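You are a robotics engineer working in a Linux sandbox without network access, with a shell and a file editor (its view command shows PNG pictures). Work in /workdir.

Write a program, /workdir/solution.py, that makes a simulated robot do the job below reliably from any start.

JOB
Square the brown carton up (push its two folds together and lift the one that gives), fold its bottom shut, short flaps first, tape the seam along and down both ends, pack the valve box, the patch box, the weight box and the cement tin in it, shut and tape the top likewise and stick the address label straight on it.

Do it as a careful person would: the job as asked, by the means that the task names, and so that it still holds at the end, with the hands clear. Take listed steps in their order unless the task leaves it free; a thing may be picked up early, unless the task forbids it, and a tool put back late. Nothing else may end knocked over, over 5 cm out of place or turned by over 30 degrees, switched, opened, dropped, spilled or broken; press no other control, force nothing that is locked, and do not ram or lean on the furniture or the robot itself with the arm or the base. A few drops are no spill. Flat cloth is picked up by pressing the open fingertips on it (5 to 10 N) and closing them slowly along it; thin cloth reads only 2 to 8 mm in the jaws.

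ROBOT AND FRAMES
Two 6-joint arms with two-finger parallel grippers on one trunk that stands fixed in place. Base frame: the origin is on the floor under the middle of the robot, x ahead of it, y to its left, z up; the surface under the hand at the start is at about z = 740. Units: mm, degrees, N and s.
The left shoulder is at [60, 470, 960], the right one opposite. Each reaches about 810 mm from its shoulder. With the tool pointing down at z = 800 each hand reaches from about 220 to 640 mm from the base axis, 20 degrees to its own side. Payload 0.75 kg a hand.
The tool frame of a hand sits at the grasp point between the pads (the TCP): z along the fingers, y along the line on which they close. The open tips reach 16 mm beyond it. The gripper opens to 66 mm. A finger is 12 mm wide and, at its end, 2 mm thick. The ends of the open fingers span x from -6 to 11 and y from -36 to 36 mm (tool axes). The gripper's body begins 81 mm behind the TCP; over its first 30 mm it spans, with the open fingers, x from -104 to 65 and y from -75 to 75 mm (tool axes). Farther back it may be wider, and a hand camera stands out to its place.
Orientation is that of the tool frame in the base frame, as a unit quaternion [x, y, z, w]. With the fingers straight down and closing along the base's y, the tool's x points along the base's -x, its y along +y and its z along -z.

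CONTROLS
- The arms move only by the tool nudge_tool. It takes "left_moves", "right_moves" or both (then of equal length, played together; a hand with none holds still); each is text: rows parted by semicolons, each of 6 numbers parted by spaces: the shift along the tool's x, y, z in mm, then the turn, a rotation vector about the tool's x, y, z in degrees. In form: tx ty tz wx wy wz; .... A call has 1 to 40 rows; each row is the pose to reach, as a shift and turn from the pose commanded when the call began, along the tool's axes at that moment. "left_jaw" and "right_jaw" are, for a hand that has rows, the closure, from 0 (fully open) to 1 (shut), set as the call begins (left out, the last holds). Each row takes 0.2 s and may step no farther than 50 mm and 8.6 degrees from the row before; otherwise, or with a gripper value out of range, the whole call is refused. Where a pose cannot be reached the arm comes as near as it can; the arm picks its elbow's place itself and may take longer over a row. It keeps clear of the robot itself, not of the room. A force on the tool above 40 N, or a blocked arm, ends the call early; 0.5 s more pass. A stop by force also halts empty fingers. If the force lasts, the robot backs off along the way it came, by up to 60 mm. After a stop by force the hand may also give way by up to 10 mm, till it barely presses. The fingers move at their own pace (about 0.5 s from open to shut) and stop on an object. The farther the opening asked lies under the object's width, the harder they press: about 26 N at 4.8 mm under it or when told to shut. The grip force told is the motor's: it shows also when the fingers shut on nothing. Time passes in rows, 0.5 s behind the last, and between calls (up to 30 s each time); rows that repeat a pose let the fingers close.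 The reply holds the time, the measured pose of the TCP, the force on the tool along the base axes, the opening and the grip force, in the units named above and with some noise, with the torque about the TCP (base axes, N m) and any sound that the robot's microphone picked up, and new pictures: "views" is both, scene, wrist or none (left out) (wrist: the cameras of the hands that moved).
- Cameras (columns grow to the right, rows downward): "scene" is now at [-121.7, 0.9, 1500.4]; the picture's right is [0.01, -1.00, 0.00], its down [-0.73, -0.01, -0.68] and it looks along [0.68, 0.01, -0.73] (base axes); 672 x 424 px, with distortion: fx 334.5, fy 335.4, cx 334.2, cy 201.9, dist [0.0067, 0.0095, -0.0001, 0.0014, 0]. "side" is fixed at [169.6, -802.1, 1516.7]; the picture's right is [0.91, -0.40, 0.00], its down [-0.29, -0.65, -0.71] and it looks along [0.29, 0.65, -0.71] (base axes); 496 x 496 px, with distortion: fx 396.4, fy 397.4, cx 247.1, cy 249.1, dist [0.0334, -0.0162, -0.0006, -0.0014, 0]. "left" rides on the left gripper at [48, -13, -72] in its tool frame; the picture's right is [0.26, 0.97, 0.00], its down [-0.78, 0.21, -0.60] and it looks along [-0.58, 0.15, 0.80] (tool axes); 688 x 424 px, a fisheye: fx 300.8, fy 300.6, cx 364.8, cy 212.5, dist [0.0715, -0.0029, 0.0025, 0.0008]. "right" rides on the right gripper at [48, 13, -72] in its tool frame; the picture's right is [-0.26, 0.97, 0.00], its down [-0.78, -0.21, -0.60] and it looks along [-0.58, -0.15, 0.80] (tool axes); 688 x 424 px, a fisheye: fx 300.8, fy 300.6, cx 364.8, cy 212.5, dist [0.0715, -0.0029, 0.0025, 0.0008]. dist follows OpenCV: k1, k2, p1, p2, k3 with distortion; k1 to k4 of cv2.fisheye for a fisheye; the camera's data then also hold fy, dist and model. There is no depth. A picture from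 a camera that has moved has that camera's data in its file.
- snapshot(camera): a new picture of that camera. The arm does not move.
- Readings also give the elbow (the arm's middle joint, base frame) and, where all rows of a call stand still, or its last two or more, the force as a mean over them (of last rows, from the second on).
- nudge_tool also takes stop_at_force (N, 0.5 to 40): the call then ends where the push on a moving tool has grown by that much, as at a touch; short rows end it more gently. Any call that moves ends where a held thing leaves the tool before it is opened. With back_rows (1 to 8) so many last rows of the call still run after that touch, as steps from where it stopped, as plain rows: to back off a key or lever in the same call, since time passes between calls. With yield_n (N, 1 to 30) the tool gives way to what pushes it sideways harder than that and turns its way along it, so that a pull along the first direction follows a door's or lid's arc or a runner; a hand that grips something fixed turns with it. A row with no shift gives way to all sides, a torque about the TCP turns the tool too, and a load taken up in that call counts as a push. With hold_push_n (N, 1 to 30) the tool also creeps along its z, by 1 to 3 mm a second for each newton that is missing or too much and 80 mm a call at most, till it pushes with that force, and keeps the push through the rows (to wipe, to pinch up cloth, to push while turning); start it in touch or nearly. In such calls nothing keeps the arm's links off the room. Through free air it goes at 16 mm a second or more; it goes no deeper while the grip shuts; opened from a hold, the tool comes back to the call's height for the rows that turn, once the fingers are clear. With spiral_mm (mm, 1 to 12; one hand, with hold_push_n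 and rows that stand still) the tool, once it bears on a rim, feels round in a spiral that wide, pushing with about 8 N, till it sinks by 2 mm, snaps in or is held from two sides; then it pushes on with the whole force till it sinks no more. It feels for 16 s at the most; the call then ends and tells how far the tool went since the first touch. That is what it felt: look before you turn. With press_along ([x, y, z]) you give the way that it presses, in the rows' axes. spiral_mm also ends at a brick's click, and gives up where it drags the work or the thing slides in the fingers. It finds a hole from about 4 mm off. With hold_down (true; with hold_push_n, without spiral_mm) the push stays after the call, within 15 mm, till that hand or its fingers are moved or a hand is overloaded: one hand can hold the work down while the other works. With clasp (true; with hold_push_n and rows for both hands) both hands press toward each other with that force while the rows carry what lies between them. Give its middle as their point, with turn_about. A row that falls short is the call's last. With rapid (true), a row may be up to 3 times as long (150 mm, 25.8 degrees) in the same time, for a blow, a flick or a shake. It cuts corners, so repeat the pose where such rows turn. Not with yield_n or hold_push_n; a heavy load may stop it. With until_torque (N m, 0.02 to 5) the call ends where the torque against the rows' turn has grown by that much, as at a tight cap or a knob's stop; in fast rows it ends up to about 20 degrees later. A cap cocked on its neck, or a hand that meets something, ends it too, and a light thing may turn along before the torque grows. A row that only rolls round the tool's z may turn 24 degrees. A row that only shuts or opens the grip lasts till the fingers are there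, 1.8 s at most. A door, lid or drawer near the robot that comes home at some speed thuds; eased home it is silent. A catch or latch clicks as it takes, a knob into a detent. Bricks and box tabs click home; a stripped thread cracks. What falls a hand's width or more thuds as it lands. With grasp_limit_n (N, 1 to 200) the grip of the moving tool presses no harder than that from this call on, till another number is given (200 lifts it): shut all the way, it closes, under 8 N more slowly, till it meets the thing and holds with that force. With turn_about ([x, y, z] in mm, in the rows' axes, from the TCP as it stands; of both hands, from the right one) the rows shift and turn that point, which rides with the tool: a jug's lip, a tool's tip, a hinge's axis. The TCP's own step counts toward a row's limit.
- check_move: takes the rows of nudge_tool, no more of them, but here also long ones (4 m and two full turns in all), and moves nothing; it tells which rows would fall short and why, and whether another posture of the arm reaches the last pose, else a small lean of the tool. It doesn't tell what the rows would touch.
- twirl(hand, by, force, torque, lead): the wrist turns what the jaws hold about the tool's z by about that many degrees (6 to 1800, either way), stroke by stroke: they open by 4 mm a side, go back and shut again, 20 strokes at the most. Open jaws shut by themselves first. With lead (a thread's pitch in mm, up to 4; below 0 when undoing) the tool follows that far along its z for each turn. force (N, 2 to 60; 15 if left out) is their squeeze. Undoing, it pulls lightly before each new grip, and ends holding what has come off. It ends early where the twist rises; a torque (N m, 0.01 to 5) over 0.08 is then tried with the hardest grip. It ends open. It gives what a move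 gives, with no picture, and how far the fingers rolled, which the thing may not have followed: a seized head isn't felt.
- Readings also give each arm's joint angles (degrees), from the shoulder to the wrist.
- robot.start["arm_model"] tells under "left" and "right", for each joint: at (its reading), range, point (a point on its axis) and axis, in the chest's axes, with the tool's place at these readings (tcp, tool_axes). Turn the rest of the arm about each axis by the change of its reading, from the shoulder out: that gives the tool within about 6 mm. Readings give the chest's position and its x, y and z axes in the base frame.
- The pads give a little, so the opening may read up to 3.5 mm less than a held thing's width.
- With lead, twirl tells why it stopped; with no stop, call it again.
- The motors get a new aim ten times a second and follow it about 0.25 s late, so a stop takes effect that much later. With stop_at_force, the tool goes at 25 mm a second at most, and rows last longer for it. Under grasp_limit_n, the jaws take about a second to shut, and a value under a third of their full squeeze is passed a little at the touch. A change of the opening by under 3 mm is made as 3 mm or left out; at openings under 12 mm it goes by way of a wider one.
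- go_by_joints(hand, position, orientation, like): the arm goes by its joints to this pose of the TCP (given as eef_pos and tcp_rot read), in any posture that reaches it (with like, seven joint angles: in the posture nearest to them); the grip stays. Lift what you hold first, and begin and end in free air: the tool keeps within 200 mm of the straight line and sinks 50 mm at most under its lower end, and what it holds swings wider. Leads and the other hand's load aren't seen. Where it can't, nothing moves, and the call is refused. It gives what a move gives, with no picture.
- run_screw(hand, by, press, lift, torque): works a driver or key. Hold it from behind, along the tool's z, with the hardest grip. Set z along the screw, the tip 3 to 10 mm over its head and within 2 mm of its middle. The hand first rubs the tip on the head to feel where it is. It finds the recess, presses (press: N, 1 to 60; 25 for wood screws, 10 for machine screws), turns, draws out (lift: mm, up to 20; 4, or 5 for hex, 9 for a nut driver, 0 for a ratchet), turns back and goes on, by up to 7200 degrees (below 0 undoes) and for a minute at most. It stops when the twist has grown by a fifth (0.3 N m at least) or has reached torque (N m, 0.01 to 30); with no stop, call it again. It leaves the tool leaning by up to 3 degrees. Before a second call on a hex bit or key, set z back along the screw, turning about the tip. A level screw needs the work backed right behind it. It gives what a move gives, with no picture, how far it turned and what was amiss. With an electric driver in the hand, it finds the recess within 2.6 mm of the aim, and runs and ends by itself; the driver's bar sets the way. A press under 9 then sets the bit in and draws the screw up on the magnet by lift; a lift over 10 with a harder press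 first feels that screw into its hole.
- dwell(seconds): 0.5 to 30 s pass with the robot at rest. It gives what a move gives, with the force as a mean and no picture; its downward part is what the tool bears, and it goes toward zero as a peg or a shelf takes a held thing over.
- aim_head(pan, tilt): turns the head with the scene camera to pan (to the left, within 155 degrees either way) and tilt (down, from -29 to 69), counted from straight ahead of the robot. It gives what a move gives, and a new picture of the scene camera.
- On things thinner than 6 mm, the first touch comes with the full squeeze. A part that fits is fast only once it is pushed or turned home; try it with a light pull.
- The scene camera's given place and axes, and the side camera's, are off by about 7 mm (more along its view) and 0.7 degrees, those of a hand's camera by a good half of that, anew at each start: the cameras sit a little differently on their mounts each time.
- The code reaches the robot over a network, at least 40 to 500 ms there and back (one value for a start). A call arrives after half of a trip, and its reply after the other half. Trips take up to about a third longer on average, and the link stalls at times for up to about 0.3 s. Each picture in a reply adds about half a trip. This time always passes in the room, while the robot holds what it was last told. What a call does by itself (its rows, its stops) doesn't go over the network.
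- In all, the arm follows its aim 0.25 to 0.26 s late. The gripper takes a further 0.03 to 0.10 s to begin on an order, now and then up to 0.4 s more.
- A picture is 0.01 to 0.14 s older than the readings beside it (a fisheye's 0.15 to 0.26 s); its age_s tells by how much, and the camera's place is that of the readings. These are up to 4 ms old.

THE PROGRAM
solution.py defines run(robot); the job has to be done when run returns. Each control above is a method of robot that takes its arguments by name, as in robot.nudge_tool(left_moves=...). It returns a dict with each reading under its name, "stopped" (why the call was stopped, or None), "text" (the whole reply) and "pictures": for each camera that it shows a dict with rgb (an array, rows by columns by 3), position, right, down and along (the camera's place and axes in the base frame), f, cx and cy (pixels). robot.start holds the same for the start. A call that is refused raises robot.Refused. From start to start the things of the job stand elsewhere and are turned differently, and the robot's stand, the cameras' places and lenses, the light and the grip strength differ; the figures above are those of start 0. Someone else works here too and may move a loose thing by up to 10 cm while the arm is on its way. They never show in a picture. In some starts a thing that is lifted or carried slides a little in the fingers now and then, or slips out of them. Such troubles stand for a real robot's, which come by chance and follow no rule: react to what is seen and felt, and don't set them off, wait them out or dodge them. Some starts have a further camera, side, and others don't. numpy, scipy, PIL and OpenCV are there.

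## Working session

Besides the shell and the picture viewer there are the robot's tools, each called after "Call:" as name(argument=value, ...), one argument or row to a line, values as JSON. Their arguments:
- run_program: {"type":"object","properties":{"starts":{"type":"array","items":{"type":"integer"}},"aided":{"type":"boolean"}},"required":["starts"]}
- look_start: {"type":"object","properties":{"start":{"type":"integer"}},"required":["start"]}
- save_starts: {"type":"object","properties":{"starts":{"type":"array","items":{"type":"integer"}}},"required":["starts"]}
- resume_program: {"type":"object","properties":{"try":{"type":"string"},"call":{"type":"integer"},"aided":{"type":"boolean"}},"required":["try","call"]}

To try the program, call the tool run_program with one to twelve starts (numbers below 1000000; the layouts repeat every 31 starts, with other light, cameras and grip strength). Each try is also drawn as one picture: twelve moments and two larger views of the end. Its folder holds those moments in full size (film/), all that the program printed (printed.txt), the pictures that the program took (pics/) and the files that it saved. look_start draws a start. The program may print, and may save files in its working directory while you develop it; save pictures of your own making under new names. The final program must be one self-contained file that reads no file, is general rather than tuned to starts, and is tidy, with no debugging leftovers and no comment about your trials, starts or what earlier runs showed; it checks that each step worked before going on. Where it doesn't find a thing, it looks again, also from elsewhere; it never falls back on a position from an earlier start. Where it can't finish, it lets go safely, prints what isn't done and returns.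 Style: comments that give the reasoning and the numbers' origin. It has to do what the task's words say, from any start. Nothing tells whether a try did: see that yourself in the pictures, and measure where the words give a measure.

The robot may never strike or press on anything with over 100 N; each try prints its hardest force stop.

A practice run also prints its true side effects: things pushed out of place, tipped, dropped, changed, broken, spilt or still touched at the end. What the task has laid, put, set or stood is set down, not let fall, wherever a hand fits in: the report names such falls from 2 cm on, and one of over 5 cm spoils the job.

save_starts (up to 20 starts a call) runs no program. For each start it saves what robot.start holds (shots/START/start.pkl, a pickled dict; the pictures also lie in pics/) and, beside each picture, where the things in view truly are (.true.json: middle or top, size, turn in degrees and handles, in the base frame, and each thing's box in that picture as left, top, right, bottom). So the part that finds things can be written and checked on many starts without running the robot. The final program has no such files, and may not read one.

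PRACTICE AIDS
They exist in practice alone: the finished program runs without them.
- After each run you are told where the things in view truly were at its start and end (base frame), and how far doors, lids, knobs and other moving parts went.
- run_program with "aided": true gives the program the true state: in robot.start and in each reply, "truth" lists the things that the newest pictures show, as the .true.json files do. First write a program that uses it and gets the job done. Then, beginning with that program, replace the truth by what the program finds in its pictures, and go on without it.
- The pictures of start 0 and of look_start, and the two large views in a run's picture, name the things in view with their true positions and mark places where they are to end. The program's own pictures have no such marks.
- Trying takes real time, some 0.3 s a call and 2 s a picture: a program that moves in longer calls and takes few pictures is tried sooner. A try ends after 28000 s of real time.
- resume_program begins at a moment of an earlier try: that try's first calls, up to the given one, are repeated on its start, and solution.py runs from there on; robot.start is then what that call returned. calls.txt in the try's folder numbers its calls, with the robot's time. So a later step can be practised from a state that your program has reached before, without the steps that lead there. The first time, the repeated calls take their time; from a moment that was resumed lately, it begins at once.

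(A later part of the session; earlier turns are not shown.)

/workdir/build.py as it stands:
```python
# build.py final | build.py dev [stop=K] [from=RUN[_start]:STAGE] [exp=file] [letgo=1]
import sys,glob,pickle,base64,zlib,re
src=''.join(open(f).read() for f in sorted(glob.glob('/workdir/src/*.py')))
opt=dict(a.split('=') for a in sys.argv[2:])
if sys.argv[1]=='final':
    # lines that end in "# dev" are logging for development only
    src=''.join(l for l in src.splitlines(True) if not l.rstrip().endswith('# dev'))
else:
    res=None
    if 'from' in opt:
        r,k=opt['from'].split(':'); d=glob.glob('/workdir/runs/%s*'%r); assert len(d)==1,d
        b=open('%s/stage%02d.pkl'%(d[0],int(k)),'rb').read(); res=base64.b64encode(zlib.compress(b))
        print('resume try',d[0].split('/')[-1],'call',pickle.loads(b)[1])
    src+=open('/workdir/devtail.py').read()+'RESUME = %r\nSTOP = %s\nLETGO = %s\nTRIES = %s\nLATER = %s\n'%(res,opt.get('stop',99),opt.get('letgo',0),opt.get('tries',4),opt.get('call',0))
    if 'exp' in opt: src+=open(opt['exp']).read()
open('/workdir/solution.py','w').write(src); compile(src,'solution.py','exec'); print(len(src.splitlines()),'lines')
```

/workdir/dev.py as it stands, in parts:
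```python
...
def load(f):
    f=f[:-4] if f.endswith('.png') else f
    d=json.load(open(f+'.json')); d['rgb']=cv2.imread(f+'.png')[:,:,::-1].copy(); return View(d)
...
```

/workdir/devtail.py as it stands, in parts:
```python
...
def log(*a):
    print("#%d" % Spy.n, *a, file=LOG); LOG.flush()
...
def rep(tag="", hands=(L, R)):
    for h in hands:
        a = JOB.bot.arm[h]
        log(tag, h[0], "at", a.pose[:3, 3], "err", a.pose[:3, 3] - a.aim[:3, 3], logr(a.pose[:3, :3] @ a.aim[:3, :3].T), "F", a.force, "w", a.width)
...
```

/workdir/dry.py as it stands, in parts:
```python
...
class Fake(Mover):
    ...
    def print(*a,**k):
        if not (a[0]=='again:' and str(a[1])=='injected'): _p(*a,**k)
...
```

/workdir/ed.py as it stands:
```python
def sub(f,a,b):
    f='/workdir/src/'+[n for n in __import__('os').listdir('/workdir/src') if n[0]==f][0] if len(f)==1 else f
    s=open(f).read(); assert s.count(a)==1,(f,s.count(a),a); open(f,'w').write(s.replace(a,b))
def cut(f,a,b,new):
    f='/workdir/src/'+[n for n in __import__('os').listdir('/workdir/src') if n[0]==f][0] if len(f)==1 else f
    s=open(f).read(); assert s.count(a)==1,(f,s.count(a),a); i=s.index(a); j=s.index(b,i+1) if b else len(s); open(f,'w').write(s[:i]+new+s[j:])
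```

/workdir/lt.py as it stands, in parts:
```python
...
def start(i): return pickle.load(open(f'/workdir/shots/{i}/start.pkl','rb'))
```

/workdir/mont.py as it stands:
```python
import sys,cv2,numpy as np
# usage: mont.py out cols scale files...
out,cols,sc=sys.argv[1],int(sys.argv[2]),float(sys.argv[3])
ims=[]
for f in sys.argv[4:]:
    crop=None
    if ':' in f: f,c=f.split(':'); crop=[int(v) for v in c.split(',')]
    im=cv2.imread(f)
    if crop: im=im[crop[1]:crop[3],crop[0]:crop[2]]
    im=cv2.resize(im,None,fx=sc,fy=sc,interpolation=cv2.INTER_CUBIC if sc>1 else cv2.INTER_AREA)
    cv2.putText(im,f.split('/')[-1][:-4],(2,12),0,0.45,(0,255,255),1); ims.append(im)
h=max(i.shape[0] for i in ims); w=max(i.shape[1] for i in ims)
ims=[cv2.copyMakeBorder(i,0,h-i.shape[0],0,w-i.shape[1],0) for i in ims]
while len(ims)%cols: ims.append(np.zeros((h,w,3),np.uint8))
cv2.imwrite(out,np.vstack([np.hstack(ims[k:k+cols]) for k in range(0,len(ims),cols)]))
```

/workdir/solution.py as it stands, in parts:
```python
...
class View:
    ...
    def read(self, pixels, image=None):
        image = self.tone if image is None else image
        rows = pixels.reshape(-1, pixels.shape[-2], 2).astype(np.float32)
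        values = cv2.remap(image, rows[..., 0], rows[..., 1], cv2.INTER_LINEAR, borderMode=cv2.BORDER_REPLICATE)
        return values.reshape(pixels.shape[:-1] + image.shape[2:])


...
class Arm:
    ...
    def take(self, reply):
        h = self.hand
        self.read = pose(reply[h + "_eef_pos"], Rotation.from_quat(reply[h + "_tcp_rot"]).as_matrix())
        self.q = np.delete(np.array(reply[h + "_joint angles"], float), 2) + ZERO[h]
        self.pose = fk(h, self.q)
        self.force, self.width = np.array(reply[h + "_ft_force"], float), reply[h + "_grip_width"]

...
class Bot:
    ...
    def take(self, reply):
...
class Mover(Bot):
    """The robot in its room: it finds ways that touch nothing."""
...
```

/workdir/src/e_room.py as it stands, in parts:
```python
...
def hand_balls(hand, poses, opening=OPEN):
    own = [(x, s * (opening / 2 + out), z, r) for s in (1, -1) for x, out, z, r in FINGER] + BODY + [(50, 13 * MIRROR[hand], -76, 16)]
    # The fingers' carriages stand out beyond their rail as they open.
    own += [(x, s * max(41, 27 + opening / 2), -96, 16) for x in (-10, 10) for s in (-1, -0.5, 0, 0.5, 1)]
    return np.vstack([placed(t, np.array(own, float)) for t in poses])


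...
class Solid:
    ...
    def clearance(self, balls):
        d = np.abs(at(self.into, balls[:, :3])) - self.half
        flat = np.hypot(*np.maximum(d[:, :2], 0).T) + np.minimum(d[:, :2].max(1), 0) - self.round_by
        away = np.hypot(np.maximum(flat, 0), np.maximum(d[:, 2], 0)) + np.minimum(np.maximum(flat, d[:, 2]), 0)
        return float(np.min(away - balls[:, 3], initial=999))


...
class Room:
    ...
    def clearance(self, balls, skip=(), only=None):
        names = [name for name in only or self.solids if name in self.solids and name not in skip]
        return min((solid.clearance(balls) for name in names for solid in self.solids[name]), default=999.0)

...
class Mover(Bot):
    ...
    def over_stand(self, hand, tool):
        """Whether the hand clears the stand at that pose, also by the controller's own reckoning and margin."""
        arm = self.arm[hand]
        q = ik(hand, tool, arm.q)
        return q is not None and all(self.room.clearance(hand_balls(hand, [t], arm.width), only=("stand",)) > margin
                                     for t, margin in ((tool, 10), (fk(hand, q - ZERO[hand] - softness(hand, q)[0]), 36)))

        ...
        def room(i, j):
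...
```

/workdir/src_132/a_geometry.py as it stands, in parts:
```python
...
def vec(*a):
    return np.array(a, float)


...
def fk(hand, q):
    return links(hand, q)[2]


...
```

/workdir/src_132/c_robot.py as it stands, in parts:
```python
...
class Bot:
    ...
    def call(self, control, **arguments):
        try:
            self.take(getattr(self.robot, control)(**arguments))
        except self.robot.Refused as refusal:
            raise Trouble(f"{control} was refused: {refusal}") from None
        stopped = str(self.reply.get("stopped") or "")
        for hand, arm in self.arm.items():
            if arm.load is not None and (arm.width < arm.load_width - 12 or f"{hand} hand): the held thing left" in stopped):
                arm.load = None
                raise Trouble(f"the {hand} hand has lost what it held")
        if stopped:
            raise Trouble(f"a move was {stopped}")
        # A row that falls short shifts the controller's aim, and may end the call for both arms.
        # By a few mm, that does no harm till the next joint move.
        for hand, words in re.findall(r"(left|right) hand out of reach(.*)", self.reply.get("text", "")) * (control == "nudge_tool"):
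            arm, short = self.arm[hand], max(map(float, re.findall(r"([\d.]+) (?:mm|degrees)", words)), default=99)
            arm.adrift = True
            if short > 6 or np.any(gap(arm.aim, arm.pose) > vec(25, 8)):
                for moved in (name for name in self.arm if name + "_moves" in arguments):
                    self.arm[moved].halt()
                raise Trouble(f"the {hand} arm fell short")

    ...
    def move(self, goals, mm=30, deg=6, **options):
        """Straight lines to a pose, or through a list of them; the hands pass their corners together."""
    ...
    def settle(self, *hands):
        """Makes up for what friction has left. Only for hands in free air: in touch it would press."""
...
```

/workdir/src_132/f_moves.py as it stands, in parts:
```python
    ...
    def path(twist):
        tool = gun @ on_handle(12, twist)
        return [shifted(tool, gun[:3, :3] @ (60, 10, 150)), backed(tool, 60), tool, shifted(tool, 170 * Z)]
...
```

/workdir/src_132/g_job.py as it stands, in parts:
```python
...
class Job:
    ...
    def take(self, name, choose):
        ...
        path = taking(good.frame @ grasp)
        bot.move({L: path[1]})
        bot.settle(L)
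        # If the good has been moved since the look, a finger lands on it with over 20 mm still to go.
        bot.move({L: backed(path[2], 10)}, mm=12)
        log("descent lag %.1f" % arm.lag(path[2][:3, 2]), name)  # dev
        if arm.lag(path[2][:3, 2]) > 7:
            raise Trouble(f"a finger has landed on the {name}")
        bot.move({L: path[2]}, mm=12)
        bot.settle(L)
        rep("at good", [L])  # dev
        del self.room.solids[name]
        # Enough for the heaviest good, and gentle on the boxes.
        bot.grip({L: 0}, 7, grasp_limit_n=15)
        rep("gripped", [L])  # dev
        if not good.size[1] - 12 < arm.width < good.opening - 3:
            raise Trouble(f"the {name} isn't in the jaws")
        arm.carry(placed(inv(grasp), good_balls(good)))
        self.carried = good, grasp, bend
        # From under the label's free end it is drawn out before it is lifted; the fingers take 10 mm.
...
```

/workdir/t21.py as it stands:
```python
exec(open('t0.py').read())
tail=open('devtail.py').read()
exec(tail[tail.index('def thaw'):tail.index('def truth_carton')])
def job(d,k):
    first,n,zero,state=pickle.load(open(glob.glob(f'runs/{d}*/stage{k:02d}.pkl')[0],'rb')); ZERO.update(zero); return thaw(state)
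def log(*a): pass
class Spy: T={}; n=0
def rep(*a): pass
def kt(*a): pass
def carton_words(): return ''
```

View /workdir/runs/132_start102/film.png

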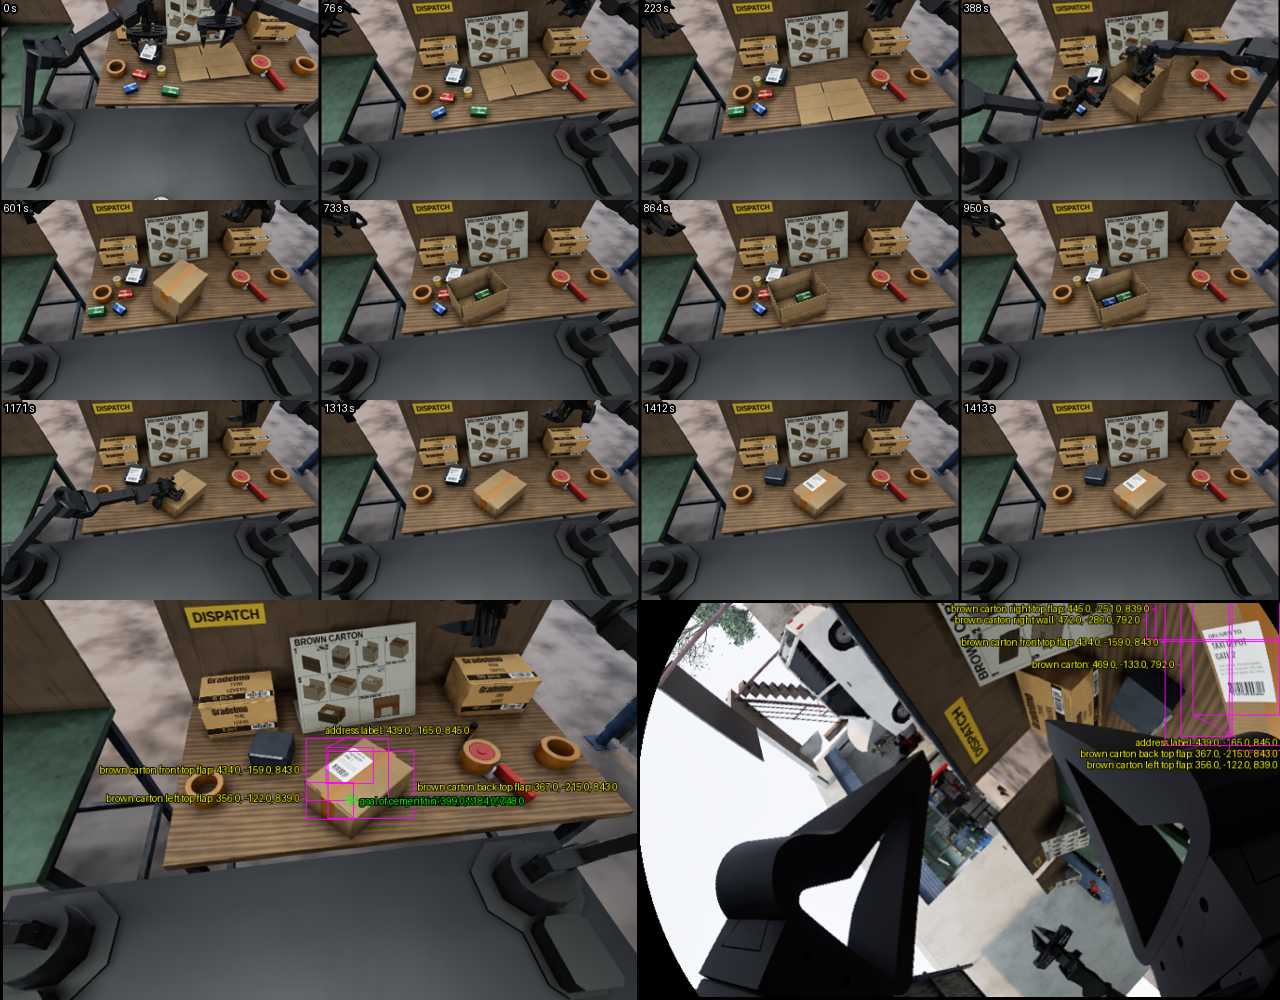

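```bash
cd /workdir && sed -n '388,470p' runs/132_start102/calls.txt | sed 's/nudge_tool/n/; s/ s / /' | tr '\n' ';'; cd runs/132_start102/pics; python3 /workdir/mont.py /workdir/v/a.png 3 0.62 431_scene.png 434_left.png 450_left.png 482_left.png 497_left.png ../../132_start99/pics/363_left.png
```

```text
388 761.4 n;389 767.3 n;390 770.4 n;391 770.5 snapshot;392 775.4 n;393 777.6 n;394 777.7 snapshot;395 779.1 n;396 780.1 n;397 781.4 n;398 782.2 n;399 783.2 n;400 784.9 n;401 785.8 n;402 791.2 n;403 792.0 go_by_joints;404 794.4 n;405 795.2 go_by_joints;406 796.3 n;407 796.4 snapshot;408 799.5 n;409 801.5 n;410 801.6 snapshot;411 803.2 n;412 804.2 n;413 805.4 n;414 806.3 n;415 807.4 n;416 808.9 n;417 809.7 n;418 815.0 n;419 815.9 go_by_joints;420 818.3 n;421 819.1 go_by_joints;422 819.9 n;423 819.9 snapshot;424 823.1 n;425 824.9 n;426 825.0 snapshot;427 826.4 n;428 827.4 n;429 828.6 n;430 829.4 n;431 830.3 n;432 831.7 n;433 832.5 n;434 837.9 n;435 838.7 go_by_joints;436 841.1 n;437 841.9 go_by_joints;438 842.7 n;439 842.8 snapshot;440 845.9 n;441 846.9 n;442 847.0 snapshot;443 848.4 n;444 849.4 n;445 850.6 n;446 851.8 n;447 853.0 n;448 853.8 n;449 859.2 n;450 860.0 go_by_joints;451 862.4 n;452 863.2 go_by_joints;453 864.0 n;454 864.1 snapshot;455 867.2 n;456 869.0 n;457 869.1 snapshot;458 870.5 n;459 871.5 n;460 872.7 n;461 873.5 n;462 874.5 n;463 877.5 n;464 879.1 n;465 881.8 n;466 882.8 n;467 886.1 n;468 887.1 n;469 888.9 n;470 891.3 n;
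```

View /workdir/v/a.png

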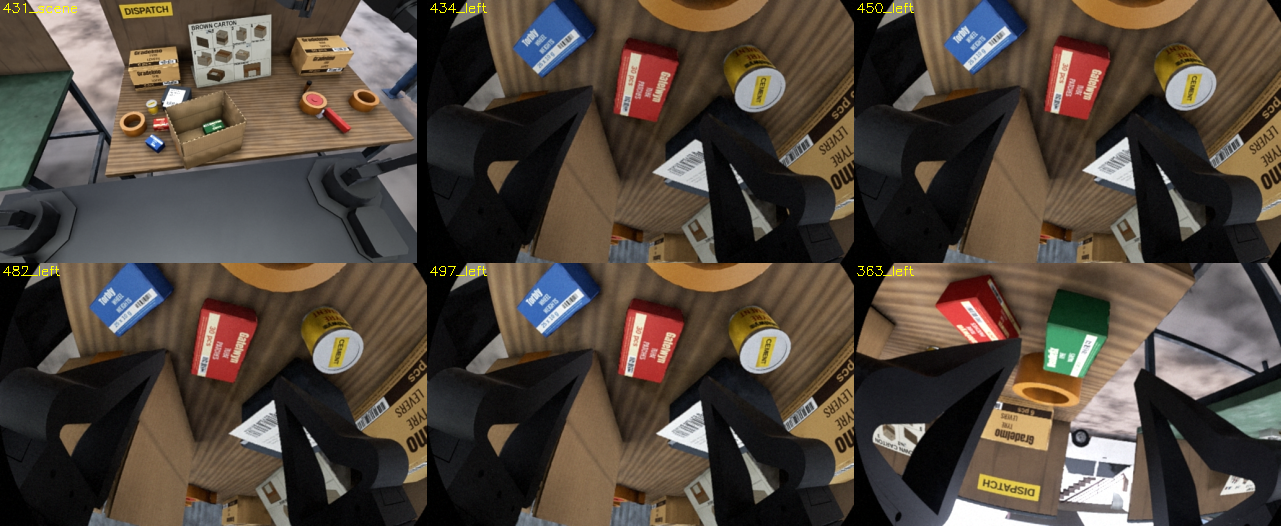

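```bash
cd /workdir && cp final_132.py solution.py && cat >> solution.py <<'EOF'


def run(robot):
    np.set_printoptions(precision=1, suppress=True, linewidth=200)
    bot = Mover(robot)
    arm = bot.arm[L]
    print(arm.q, arm.read[:3, 3], arm.read[:3, 2].round(2) * 10, arm.force, robot.start["left_wrist_torque"])
    robot.snapshot(camera="scene"); robot.snapshot(camera="left")
    r = arm.read[:3, :3]
    for d in [Z] * 6 + [Z * 4] * 3 + [-Z * 4] * 3 + [-Z] * 8:
        t = r.T @ d
        o = robot.nudge_tool(left_moves="%f %f %f 0 0 0" % tuple(t))
        bot.take(o)
        print(d[2], arm.read[:3, 3], arm.force, o["stopped"] and "STOP")
EOF
```

```text
(no output)
```

Call:
resume_program(
  try="132_start102",
  call=398,
)

```text
start 102: the program ran to its end; ended at 799 s after 22 calls; force stops 0; side effects: depot label is still touched; picture: runs/137_start102/film.png
truly, at the start (base frame, mm): brown carton middle [529.0, -229.0, 742.0], turned -84.0 degrees; valve box middle [310.0, -60.0, 761.0], turned 78.0 degrees; brown carton inside top [485.0, -234.0, 828.0], turned -84.0 degrees; patch box middle [429.0, 111.0, 756.0], turned -107.0 degrees; weight box middle [335.0, 157.0, 757.0], turned 112.0 degrees; cement tin middle [447.0, -13.0, 766.0], turned -66.0 degrees; address label middle [557.0, 59.0, 815.0], turned -108.0 degrees; brown carton left bottom flap middle [436.0, -204.0, 749.0], turned to 0.0 degrees (shut 90.0, open 0.0); brown carton front bottom flap middle [436.0, -239.0, 742.0], turned to 0.0 degrees (shut 90.0, open 0.0); label feeder middle [581.0, 51.0, 777.0], turned -108.0 degrees; brown carton left wall middle [525.0, -194.0, 749.0], turned to 2.0 degrees (shut 90.0, open 0.0); spare tape roll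 middle [470.0, 250.0, 764.0], turned -90.0 degrees; brown carton back bottom flap middle [453.0, -408.0, 752.0], turned to 0.0 degrees (shut 90.0, open 0.0); brown carton right bottom flap middle [461.0, -442.0, 745.0], turned to -0.0 degrees (shut 90.0, open 0.0); brown carton left top flap middle [615.0, -185.0, 749.0], turned to 0.0 degrees (shut 90.0, open 0.0); brown carton back wall middle [547.0, -398.0, 752.0], turned to 178.0 degrees (shut 90.0, open 0.0)
truly, at the end (base frame, mm): brown carton middle [428.0, -32.0, 792.0], turned -75.0 degrees; valve box middle [396.0, -99.0, 768.0], turned 104.0 degrees; patch box middle [457.0, 121.0, 756.0], turned -90.0 degrees; weight box middle [358.0, 154.0, 757.0], turned 46.0 degrees; cement tin middle [560.0, 169.0, 766.0], turned -66.0 degrees; address label middle [557.0, 59.0, 815.0], turned -108.0 degrees; spare tape roll middle [470.0, 250.0, 764.0], turned -90.0 degrees; label feeder middle [582.0, 51.0, 777.0], turned -108.0 degrees; brown carton left wall middle [313.0, 60.0, 792.0], turned to 87.8 degrees (shut 90.0, open 0.0); brown carton left bottom flap middle [326.0, 19.0, 746.0], turned to 89.9 degrees (shut 90.0, open 0.0); brown carton front bottom flap middle [386.0, -43.0, 742.0], turned to 90.1 degrees (shut 90.0, open 0.0); brown carton front top flap middle [428.0, -32.0, 886.0], turned to -0.3 degrees (shut 90.0, open 0.0); brown carton left top flap middle [313.0, 60.0, 882.0], turned to -0.1 degrees (shut 90.0, open 0.0); brown carton back bottom flap middle [304.0, -72.0, 742.0], turned to 90.1 degrees (shut 90.0, open 0.0); brown carton right bottom flap middle [364.0, -134.0, 746.0], turned to 89.9 degrees (shut 90.0, open 0.0); brown carton back wall middle [262.0, -83.0, 792.0],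 turned to 92.2 degrees (shut 90.0, open 0.0)
truly, parts that move: brown carton left bottom flap turns from 90 (shut) to 0 (open) degrees: 0 at the start, 0 to 114.7 on the way, 89.9 at the end; brown carton front bottom flap turns from 90 (shut) to 0 (open) degrees: 0 at the start, 0 to 90.3 on the way, 90.1 at the end; brown carton left wall turns from 90 (shut) to 0 (open) degrees: 2 at the start, 2 to 133.9 on the way, 87.8 at the end; brown carton back bottom flap turns from 90 (shut) to 0 (open) degrees: 0 at the start, -1.1 to 90.3 on the way, 90.1 at the end; brown carton right bottom flap turns from 90 (shut) to 0 (open) degrees: -0 at the start, -0.1 to 120.6 on the way, 89.9 at the end; brown carton left top flap turns from 90 (shut) to 0 (open) degrees: 0 at the start, -0.1 to 0 on the way, -0.1 at the end; brown carton back wall turns from 90 (shut) to 0 (open) degrees: 178 at the start, 46.1 to 178 on the way, 92.2 at the end; brown carton back top flap turns from 90 (shut) to 0 (open) degrees: 0 at the start, 0 to 3.3 on the way, 1.2 at the end
[ 37.7  43.5  79.7  12.8  48.7 -60. ] [459.7 119.1 777.9] [ 0.2 -2.2 -9.7] [-19.5  18.3  20.4] [-0.52, -1.38, 0.58]
1.0 [459.8 118.9 777.9] [-21.7  20.1  19.9] None
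1.0 [459.8 118.9 777.9] [-21.5  18.9  19.7] None
1.0 [459.8 118.8 777.9] [-15.1  15.1  19.7] None
1.0 [459.7 118.8 777.9] [-14.4  14.   17.1] None
1.0 [459.7 118.8 777.9] [-14.8  15.2  16.9] None
1.0 [459.6 118.8 777.9] [-14.3  13.2  16.1] None
4.0 [459.1 118.8 778.1] [-12.4  11.9  11.6] None
4.0 [458.6 118.9 778.4] [-10.4  11.    8.1] None
4.0 [457.2 118.7 778.6] [-10.3   8.5   1.7] None
-4.0 [457.3 118.6 778.5] [-5.5  6.   4.7] None
-4.0 [457.7 118.4 778.2] [-10.9  11.    8.1] None
-4.0 [458.2 118.1 777.6] [-9.9 10.1 12.2] None
-1.0 [457.6 117.1 776.2] [-12.7  11.7  12.4] None
-1.0 [457.8 117.  776.1] [-11.   10.1  13.8] None
-1.0 [457.9 116.9 776. ] [-11.7  11.5  14.3] None
-1.0 [458.1 116.8 775.9] [-13.9  14.5  15. ] None
-1.0 [458.5 116.5 775.9] [-14.   12.6  16.7] None
-1.0 [458.5 116.4 775.9] [-19.9  17.4  17.6] None
-1.0 [458.6 116.3 775.8] [-17.4  15.7  19.1] None
-1.0 [458.8 116.2 775.8] [-18.6  16.   19.4] None
```

```bash
cd /workdir && ls runs/137_start102/pics/*.png; python3 - <<'EOF'
import cv2,glob,numpy as np
s=cv2.imread(glob.glob('/workdir/runs/137_start102/pics/*scene.png')[0]); l=cv2.imread(glob.glob('/workdir/runs/137_start102/pics/*left.png')[0])
c=cv2.resize(s[80:250,160:380],None,fx=3,fy=3,interpolation=cv2.INTER_CUBIC)
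l=cv2.resize(l,None,fx=510/424,fy=510/424)
cv2.imwrite('/workdir/v/a.png',np.hstack([c,l]))
EOF
```

```text
runs/137_start102/pics/447_scene.png
runs/137_start102/pics/448_left.png
```

View /workdir/v/a.png

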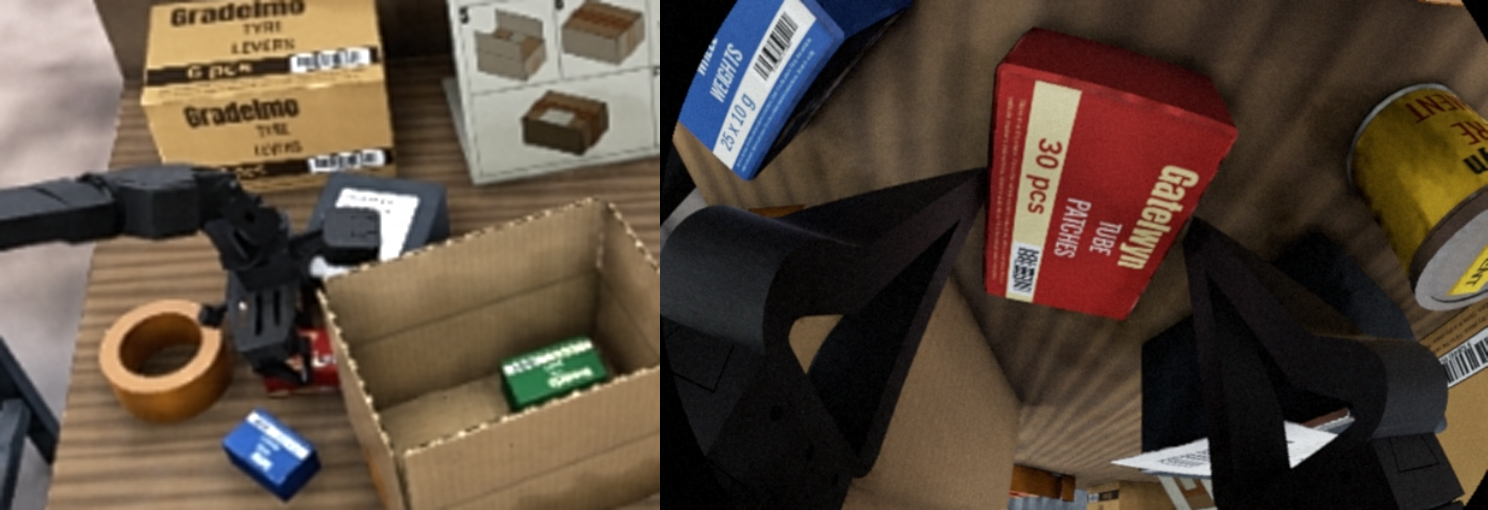

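```bash
cd /workdir && cat > /tmp/e.py <<'EOF'
from ed import *
sub('g','''        bot.move({L: path[2]}, mm=12)
        bot.settle(L)
        rep("at good", [L])  # dev
''','''        rep("above good", [L])  # dev
        bot.move({L: path[2]}, mm=12)
        rep("near good", [L]); log(arm.q, arm.aim[:3, 2] * 10, {k: round(self.room.clearance(hand_balls(L, [arm.aim], arm.jaw), only=[k])) for k in self.room.solids})  # dev
        bot.settle(L)
        rep("at good", [L])  # dev
''')
sub('c','''        arm = self.arm[hand]
        order = arm.order(q, arm.q)
''','''        arm = self.arm[hand]
        if q[4] * arm.q[4] < 0: log("flip", hand, q, arm.load is not None)  # dev
        order = arm.order(q, arm.q)
''')
EOF
python3 /tmp/e.py; python3 build.py dev tries=6 letgo=1
```

```text
2826 lines
```

Call:
run_program(
  starts=[99,102],
  aided=true,
)

```text
start 99: the program ran to its end; ended at 1511 s after 734 calls; force stops 0; side effects: none; picture: runs/138_start99/film.png
truly, at the start (base frame, mm): brown carton middle [427.0, -146.0, 742.0], turned -83.0 degrees; valve box middle [343.0, 107.0, 761.0], turned -166.0 degrees; brown carton inside top [383.0, -151.0, 828.0], turned -83.0 degrees; patch box middle [340.0, 273.0, 756.0], turned -163.0 degrees; weight box middle [475.0, 225.0, 757.0], turned -69.0 degrees; cement tin middle [481.0, 63.0, 766.0], turned -106.0 degrees; address label middle [588.0, 80.0, 815.0], turned -115.0 degrees; brown carton left bottom flap middle [334.0, -122.0, 749.0], turned to 0.0 degrees (shut 90.0, open 0.0); brown carton front bottom flap middle [334.0, -157.0, 742.0], turned to 0.0 degrees (shut 90.0, open 0.0); brown carton left wall middle [423.0, -111.0, 749.0], turned to 2.0 degrees (shut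 90.0, open 0.0); brown carton back bottom flap middle [353.0, -326.0, 752.0], turned to 0.0 degrees (shut 90.0, open 0.0); brown carton back wall middle [446.0, -315.0, 752.0], turned to 178.0 degrees (shut 90.0, open 0.0); brown carton left top flap middle [512.0, -101.0, 749.0], turned to 0.0 degrees (shut 90.0, open 0.0); brown carton front top flap middle [520.0, -136.0, 742.0], turned to 0.0 degrees (shut 90.0, open 0.0); brown carton back top flap middle [540.0, -304.0, 752.0], turned to 0.0 degrees (shut 90.0, open 0.0); spare tape roll middle [470.0, 350.0, 764.0], turned -90.0 degrees
truly, at the end (base frame, mm): brown carton middle [464.0, -133.0, 792.0], turned -52.0 degrees; valve box middle [459.0, -204.0, 768.0], turned 125.0 degrees; brown carton inside top [396.0, -186.0, 748.0], turned -52.0 degrees; patch box middle [347.0, -181.0, 763.0], turned 128.0 degrees; weight box middle [410.0, -137.0, 764.0], turned 128.0 degrees; cement tin middle [402.0, -251.0, 773.0], turned -84.0 degrees; address label middle [435.0, -161.0, 845.0], turned -143.0 degrees; brown carton right top flap middle [444.0, -249.0, 839.0], turned to 90.0 degrees (shut 90.0, open 0.0); brown carton back top flap middle [362.0, -214.0, 843.0], turned to 90.1 degrees (shut 90.0, open 0.0); brown carton front top flap middle [430.0, -160.0, 843.0], turned to 90.3 degrees (shut 90.0, open 0.0); brown carton right wall middle [471.0, -283.0, 792.0], turned to 89.3 degrees (shut 90.0, open 0.0); brown carton left top flap middle [348.0, -124.0, 839.0], turned to 90.0 degrees (shut 90.0, open 0.0)
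truly, parts that move: brown carton left bottom flap turns from 90 (shut) to 0 (open) degrees: 0 at the start, 0 to 115.9 on the way, 89.7 at the end; brown carton front bottom flap turns from 90 (shut) to 0 (open) degrees: 0 at the start, 0 to 90.3 on the way, 90 at the end; brown carton left wall turns from 90 (shut) to 0 (open) degrees: 2 at the start, 2 to 135 on the way, 89.3 at the end; brown carton back bottom flap turns from 90 (shut) to 0 (open) degrees: 0 at the start, -0.6 to 90.3 on the way, 90 at the end; brown carton back wall turns from 90 (shut) to 0 (open) degrees: 178 at the start, 45 to 178 on the way, 90.7 at the end; brown carton left top flap turns from 90 (shut) to 0 (open) degrees: 0 at the start, 0 to 115.1 on the way, 90 at the end; brown carton front top flap turns from 90 (shut) to 0 (open) degrees: 0 at the start, -1.2 to 90.3 on the way, 90.3 at the end; brown carton back top flap turns from 90 (shut) to 0 (open) degrees: 0 at the start, -0.1 to 90.3 on the way, 90.1 at the end
again: the left hand has lost what it held [('pack', 2578), ('take', 1896), ('move', 772)]
Trying again, as the left hand has lost what it held.
again: the right hand has lost what it held [('finish_taping', 2475), ('put_gun_back', 2320), ('travel', 1258)]
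Trying again, as the right hand has lost what it held.
reached step 21

start 102: the program ran to its end; ended at 1288 s after 661 calls; force stops 0; side effects: none; picture: runs/138_start102/film.png
truly, at the start (base frame, mm): brown carton middle [529.0, -229.0, 742.0], turned -84.0 degrees; valve box middle [310.0, -60.0, 761.0], turned 78.0 degrees; brown carton inside top [485.0, -234.0, 828.0], turned -84.0 degrees; patch box middle [429.0, 111.0, 756.0], turned -107.0 degrees; weight box middle [335.0, 157.0, 757.0], turned 112.0 degrees; cement tin middle [447.0, -13.0, 766.0], turned -66.0 degrees; address label middle [557.0, 59.0, 815.0], turned -108.0 degrees; brown carton left bottom flap middle [436.0, -204.0, 749.0], turned to 0.0 degrees (shut 90.0, open 0.0); brown carton front bottom flap middle [436.0, -239.0, 742.0], turned to 0.0 degrees (shut 90.0, open 0.0); label feeder middle [581.0, 51.0, 777.0], turned -108.0 degrees; brown carton left wall middle [525.0, -194.0, 749.0], turned to 2.0 degrees (shut 90.0, open 0.0); spare tape roll middle [470.0, 250.0, 764.0], turned -90.0 degrees; brown carton back bottom flap middle [453.0, -408.0, 752.0], turned to 0.0 degrees (shut 90.0, open 0.0); brown carton right bottom flap middle [461.0, -442.0, 745.0], turned to -0.0 degrees (shut 90.0, open 0.0); brown carton left top flap middle [615.0, -185.0, 749.0], turned to 0.0 degrees (shut 90.0, open 0.0); brown carton back wall middle [547.0, -398.0, 752.0], turned to 178.0 degrees (shut 90.0, open 0.0)
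truly, at the end (base frame, mm): brown carton middle [472.0, -130.0, 792.0], turned -51.0 degrees; valve box middle [472.0, -202.0, 768.0], turned 124.0 degrees; brown carton inside top [404.0, -184.0, 748.0], turned -51.0 degrees; patch box middle [352.0, -173.0, 763.0], turned -52.0 degrees; weight box middle [405.0, -125.0, 764.0], turned 132.0 degrees; cement tin middle [410.0, -247.0, 773.0], turned -40.0 degrees; address label middle [443.0, -161.0, 845.0], turned -142.0 degrees; brown carton right top flap middle [453.0, -246.0, 839.0], turned to 90.0 degrees (shut 90.0, open 0.0); brown carton back top flap middle [370.0, -212.0, 843.0], turned to 90.2 degrees (shut 90.0, open 0.0); brown carton front top flap middle [438.0, -157.0, 843.0], turned to 90.3 degrees (shut 90.0, open 0.0); brown carton right wall middle [480.0, -280.0, 792.0], turned to 89.7 degrees (shut 90.0, open 0.0); brown carton left top flap middle [355.0, -123.0, 839.0], turned to 90.0 degrees (shut 90.0, open 0.0)
truly, parts that move: brown carton left bottom flap turns from 90 (shut) to 0 (open) degrees: 0 at the start, 0 to 117.9 on the way, 89.7 at the end; brown carton front bottom flap turns from 90 (shut) to 0 (open) degrees: 0 at the start, -1.5 to 90.3 on the way, 90 at the end; brown carton left wall turns from 90 (shut) to 0 (open) degrees: 2 at the start, 2 to 134.2 on the way, 89.7 at the end; brown carton back bottom flap turns from 90 (shut) to 0 (open) degrees: 0 at the start, -1.5 to 90.3 on the way, 90 at the end; brown carton right bottom flap turns from 90 (shut) to 0 (open) degrees: -0 at the start, -0.1 to 120.3 on the way, 89.7 at the end; brown carton left top flap turns from 90 (shut) to 0 (open) degrees: 0 at the start, 0 to 116.5 on the way, 90 at the end; brown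 carton back wall turns from 90 (shut) to 0 (open) degrees: 178 at the start, 45.8 to 178 on the way, 90.3 at the end; brown carton back top flap turns from 90 (shut) to 0 (open) degrees: 0 at the start, 0 to 90.3 on the way, 90.2 at the end
reached step 21
```

```bash
cd /workdir; for s in 102 99; do echo == $s; grep -n "flip\|descent\|good l\|^#[0-9]* \[.*{\|again\|gripped" runs/138_start$s/log.txt | cut -c1-250 | sed 's/^[0-9]*://' ; done | grep -v "above good" | head -90
```

```text
== 102
#54 descent lag -0.7 weight box
#55 near good l at [330.2 155.4 766.4] err [-1.1  0.5 -0.2] [ 0.2  0.  -0. ] F [-8.   8.8  4.7] w 58.0
#55 [ 47.2  27.6 114.4   9.6  27.4 -30.2] [ 0.7 -1.9 -9.8] {'stand': 70, 'carton': 245, 'feeder': 140, 'nook': 140, 'valve box': 145, 'patch box': 50, 'weight box': 3, 'cement tin': 141, 'gun': 634, 'back': 281, 'spares': 48}
#56 at good l at [331.4 153.3 765.7] err [ 0.1 -1.7 -1. ] [-0.2 -0.1 -0.3] F [-8.8  8.4  5.2] w 58.0
#57 gripped l at [332.6 152.9 766.2] err [ 1.3 -2.1 -0.5] [-0.3 -0.2 -0.1] F [-3.6  4.3  5.7] w 44.4
#70 descent lag 0.8 patch box
#71 near good l at [425.4 110.3 766. ] err [0.2 0.5 0.4] [ 0.2 -0.2  0.1] F [-12.7   9.3   5.2] w 65.5
#71 [ 36.   43.1  86.1  31.3  47.2 -92. ] [-1.2 -3.9 -9.1] {'stand': 177, 'carton': 205, 'feeder': 17, 'nook': 17, 'valve box': 140, 'patch box': 4, 'cement tin': 78, 'gun': 607, 'back': 165, 'spares': 10, 'weight box': 12}
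#72 at good l at [424.8 108.4 765.2] err [-0.4 -1.4 -0.4] [-0.1 -0.   0.1] F [-10.5   8.7   5.4] w 65.5
#73 gripped l at [425.9 106.4 766.6] err [ 0.7 -3.4  1. ] [-0.6 -0.3 -0.1] F [-10.2   9.7   4.5] w 50.5
#86 descent lag -1.5 cement tin
#87 near good l at [444.  -18.6 783.6] err [-0.4 -2.7 -0.1] [-0.1 -0.  -0.5] F [-16.9  23.1   4.8] w 64.7
#87 [51.5 60.3 44.8  1.1 62.9 -4.6] [ 1.2 -1.7 -9.8] {'stand': 182, 'carton': 80, 'feeder': 17, 'nook': 17, 'valve box': 60, 'cement tin': 4, 'gun': 463, 'back': 174, 'spares': 156, 'weight box': 106, 'patch box': 62}
#88 at good l at [447.8 -17.1 784.3] err [ 3.4 -1.2  0.6] [-0.2 -0.3 -0. ] F [ 16.9 -21.6  -3.9] w 64.7
#89 gripped l at [448.8 -17.4 785. ] err [ 4.4 -1.5  1.3] [-0.4 -0.6  0. ] F [ 5.8 -8.2 -0.5] w 48.7
#102 descent lag -0.4 valve box
#103 near good l at [306.  -61.4 773.3] err [-0.8  0.4 -0.4] [-0.1 -0.3 -0.4] F [-9.6 20.7  4.2] w 62.6
#103 [ 62.6  53.9  59.7   8.9  57.3 -44. ] [-0.4 -2.  -9.8] {'stand': 59, 'carton': 67, 'feeder': 139, 'nook': 139, 'valve box': 3, 'gun': 444, 'back': 292, 'spares': 216, 'weight box': 111, 'patch box': 141, 'cement tin': 253}
#104 at good l at [306.2 -63.6 772.8] err [-0.6 -1.9 -0.9] [ 0.   0.1 -0. ] F [-8.3 16.8  3.1] w 62.6
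#105 gripped l at [306.5 -64.1 773.3] err [-0.3 -2.4 -0.4] [-0.1  0.1 -0. ] F [-8.5 16.9  2.1] w 47.0
#202 flip left [  10.   -15.    95.     0.   -25.  -149.8] False
#234 flip left [ 10. -15.  95.   0.  25. -90.] False
#334 flip left [ 10.  -15.   95.   90.  -25.  -82.7] False
#368 flip left [ 10.  -15.   95.    0.   25.  -48.5] False
#375 descent lag 0.1 valve box
#376 near good l at [352.8 273.3 772. ] err [ 0.8  0.6 -0.6] [-0.1 -0.2  0.2] F [-8.7  5.8  6.3] w 60.6
#376 [  21.5   21.9  128.9   50.7   29.3 -113. ] [ 0.  -4.1 -9.1] {'stand': 94, 'carton': 129, 'feeder': 196, 'nook': 195, 'back': 252, 'spares': 13, 'weight box': 75, 'patch box': 112, 'cement tin': 170, 'valve box': 4, 'gun': 775}
#377 at good l at [351.8 272.6 771.7] err [-0.2 -0.1 -1. ] [ 0.1 -0.2 -0. ] F [-5.5  2.7  4.3] w 60.6
#378 gripped l at [351.7 271.  772. ] err [-0.3 -1.7 -0.7] [-0.1 -0.1 -0.4] F [-5.7  1.9  3.5] w 47.0
#397 descent lag 1.4 patch box
#398 near good l at [458.  126.3 768.1] err [1.4 0.9 1.4] [-0.2 -0.3  0. ] F [-12.7  13.9   7. ] w 64.7
#398 [ 37.2  44.1  80.6  12.8  48.3 -60.2] [ 0.  -2.1 -9.8] {'stand': 196, 'carton': 20, 'feeder': 7, 'nook': 7, 'back': 145, 'spares': 25, 'weight box': 29, 'patch box': 4, 'cement tin': 31, 'gun': 589}
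#399 at good l at [458.2 125.8 766.7] err [1.7 0.5 0. ] [-0.1  0.2  0.9] F [-15.5  14.8   6. ] w 64.7
#400 gripped l at [459.1 125.2 766.5] err [ 2.5 -0.2 -0.1] [0.  0.4 1.2] F [-4.7  8.3  4.8] w 50.8
#422 descent lag -1.2 weight box
#423 near good l at [352.1 153.7 763. ] err [-1.5  1.2 -2.6] [ 0.3  0.4 -0.2] F [2.2 0.1 3.9] w 58.0
#423 [  36.5   37.4   98.9   30.6   52.3 -119.5] [-2.9 -2.9 -9.1] {'stand': 135, 'carton': 21, 'feeder': 81, 'nook': 81, 'back': 229, 'spares': 12, 'weight box': 3, 'cement tin': 107, 'gun': 659}
#424 at good l at [352.5 153.9 762.8] err [-1.1  1.3 -2.8] [ 0.3  0.2 -0.2] F [ 5.6 -4.2 -6.8] w 58.0
#425 gripped l at [352.1 152.9 763.7] err [-1.4  0.3 -2. ] [ 0.1  0.2 -0.3] F [ 7.3 -5.2 -1.8] w 44.4
#444 descent lag 1.7 cement tin
#445 near good l at [557.1 167.9 786. ] err [-0.2 -0.8  3.4] [-0.4 -0.3  0.6] F [-18.7   9.9   4.4] w 63.5
#445 [ 24.2  50.4  66.9  26.7  53.  -74.9] [ 0.3 -4.1 -9.1] {'stand': 295, 'carton': 121, 'feeder': 31, 'nook': 42, 'back': 48, 'spares': 24, 'cement tin': 4, 'gun': 667}
#446 at good l at [559.3 167.8 781.1] err [ 1.9 -0.8 -1.6] [ 0.1 -0.3 -0.1] F [-20.1   8.7   3.3] w 63.5
#447 gripped l at [559.9 166.6 781.7] err [ 2.6 -2.  -0.9] [-0.  -0.7 -0.6] F [-7.3  4.   3.3] w 49.0
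#465 flip left [ 10.  -15.   95.    0.  -25.  127.8] False
#480 flip left [ 10.  -15.   95.   90.   25.   26.3] False
#495 flip left [  10.   -15.    95.     0.   -25.  -154.9] False
#527 flip left [ 10.  -15.   95.    0.   25.  -75.5] False
#641 flip left [ 10.  -15.   95.   90.  -25.  -27.8] True
== 99
#54 descent lag -0.1 valve box
#55 near good l at [344.8 110.6 774.7] err [-0.6 -0.2  1.1] [-0.1 -0.1  0.2] F [ 3.1 -2.9  4.3] w 61.0
#55 [  47.    39.9   87.5   12.3   58.9 -125.4] [-2.  -0.5 -9.8] {'stand': 101, 'carton': 99, 'feeder': 113, 'nook': 113, 'valve box': 3, 'patch box': 94, 'weight box': 97, 'cement tin': 79, 'gun': 528, 'back': 254, 'spares': 156}
#56 at good l at [343.8 110.6 772.3] err [-1.6 -0.3 -1.4] [0.1 0.  0. ] F [-10.9  11.9   3.3] w 61.0
#57 gripped l at [343.6 110.  772.5] err [-1.8 -0.8 -1.2] [ 0.   0.3 -0.8] F [-9.  10.2  1.7] w 47.0
#70 descent lag 0.7 cement tin
#71 near good l at [484.   69.1 784.4] err [1.1 0.4 0.8] [-0.1 -0.3  0.1] F [-13.3  13.1   3.6] w 61.0
#71 [45.9 52.1 61.1 -8.9 57.3 42. ] [ 2.1 -0.3 -9.8] {'stand': 215, 'carton': 47, 'feeder': 38, 'nook': 34, 'patch box': 168, 'weight box': 82, 'cement tin': 4, 'gun': 472, 'back': 120, 'spares': 173, 'valve box': 236}
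#72 at good l at [484.3  68.1 783.8] err [ 1.3 -0.5  0.1] [-0.1 -0.1  0.2] F [-14.6  14.7   1.6] w 61.0
#73 gripped l at [484.   67.3 783.1] err [ 1.  -1.3 -0.6] [-0.1  0.2  0.1] F [-3.8  3.4  3.7] w 48.8
#151 flip left [  10.   -15.    95.    90.   -25.  -131.6] False
#166 flip left [ 10.  -15.   95.    0.   25.  -29.7] False
#180 flip left [  10.   -15.    95.     0.   -25.  -150.8] False
#212 flip left [  10.   -15.    95.     0.    25.  -146.5] False
#313 flip left [ 10.  -15.   95.   90.  -25.  -85.4] False
#365 descent lag -0.2 valve box
#366 near good l at [339.7 374.3 770.6] err [-0.4 -0.6 -0.3] [-0.   0.   0.2] F [-6.6  2.   8.4] w 60.5
#366 [ 30.7  17.2 154.5  38.7 -29.1  -8.9] [ 5.9  0.  -8.1] {'stand': 40, 'carton': 224, 'feeder': 284, 'nook': 281, 'patch box': 25, 'weight box': 130, 'back': 319, 'spares': 57, 'valve box': 4, 'cement tin': 223, 'gun': 781}
#367 at good l at [341.4 374.7 770.7] err [ 1.3 -0.3 -0.3] [-0.  -0.1  0.2] F [-6.   2.1  7.9] w 60.5
#368 gripped l at [343.  374.7 770.4] err [ 2.9 -0.3 -0.5] [-0.1 -0.  -0.2] F [-3.6  0.1  3.6] w 47.0
#370 flip left [ 10. -15.  95.  90.  25. -67.] True
#403 descent lag -0.7 patch box
#404 near good l at [336.6 278.3 765.9] err [-1.8  1.5 -1.1] [0.  0.5 0.2] F [ 0.3 -1.9  5.5] w 64.5
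#404 [ 34.5  22.6 123.4   0.5  34.5  51.8] [  0.  -0. -10.] {'stand': 93, 'carton': 114, 'feeder': 193, 'nook': 193, 'patch box': 3, 'weight box': 96, 'back': 242, 'spares': 69, 'cement tin': 129, 'gun': 673}
#405 at good l at [338.6 277.5 765.3] err [ 0.1  0.6 -1.7] [-0.1 -0.1 -0. ] F [-6.9  5.8  5.1] w 64.5
#406 gripped l at [339.3 275.7 765.6] err [ 0.9 -1.1 -1.4] [ 0.  -0.3 -0. ] F [-7.9  6.5  3.1] w 51.0
#424 flip left [ 10.  -15.   95.    0.  -25.  126.9] False
#439 flip left [ 10.  -15.   95.   -0.   25.  141.7] False
#446 descent lag 0.5 weight box
#447 near good l at [473.3 232.5 767.5] err [0.  1.4 0.5] [-0.2 -0.1  0.2] F [ 2.3 -1.5  3.6] w 58.0
#447 [ 29.8  40.2  87.6   0.1  52.1 140.9] [  0.  -0. -10.] {'stand': 217, 'carton': 86, 'feeder': 55, 'nook': 55, 'weight box': 3, 'back': 137, 'spares': 52, 'cement tin': 44, 'gun': 627}
#448 at good l at [473.3 233.1 765.4] err [-0.1  2.1 -1.6] [0.2 0.2 0. ] F [-13.1   7.1   3.5] w 58.0
#449 gripped l at [472.4 232.4 765. ] err [-0.9  1.3 -2. ] [ 0.4  0.3 -0.4] F [-6.6  4.   4.7] w 44.5
#450 PRINT again: the left hand has lost what it held [('pack', 2578), ('take', 1896), ('move', 772)]
#450 PRINT Trying again, as the left hand has lost what it held.
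#463 flip left [ 10.  -15.   95.    0.  -25.  140.6] False
#478 flip left [ 10.  -15.   95.   -0.   25.  142.3] False
#488 descent lag 0.5 weight box
#489 near good l at [472.2 231.2 767.5] err [-0.2 -0.1  0.5] [ 0.2  0.1 -0.1] F [ 4.  -1.9  5.2] w 58.2
```

```bash
cd /workdir && python3 - <<'EOF'
exec(open('t21.py').read())
k,n,zero,state=pickle.load(open('runs/138_start102/stage11.pkl','rb'))
print(zero[L]); print(fk(L,vec(37.7,43.5,79.7,12.8,48.7,-60.)+zero[L])[:3,3])
EOF
cat runs/1{2,3}*/log.txt | grep -o "descent lag [-0-9.]*" | awk '{print $3}' | sort -n | awk '{a[NR]=$1} END{print NR, a[1], a[int(NR/2)], a[int(NR*0.9)], a[NR-3], a[NR-2], a[NR-1], a[NR]}'; grep -h "near good" runs/138*/log.txt | sed 's/.*err \[\([^]]*\)\].*/\1/' | awk '{print $3}' | sort -n | tr '\n' ' '
```

```text
[ 0.  -0.3  0.1 -0.1  1.2  0.7]
[456.6 120.9 779.6]
110 -3.1 -0.2 1.1 2.0 2.2 2.6 11.8
-2.6 -1.1 -0.6 -0.4 -0.3 -0.2 -0.1 0.2 0.4 0.5 0.5 0.8 1.1 1.4 3.4 
```

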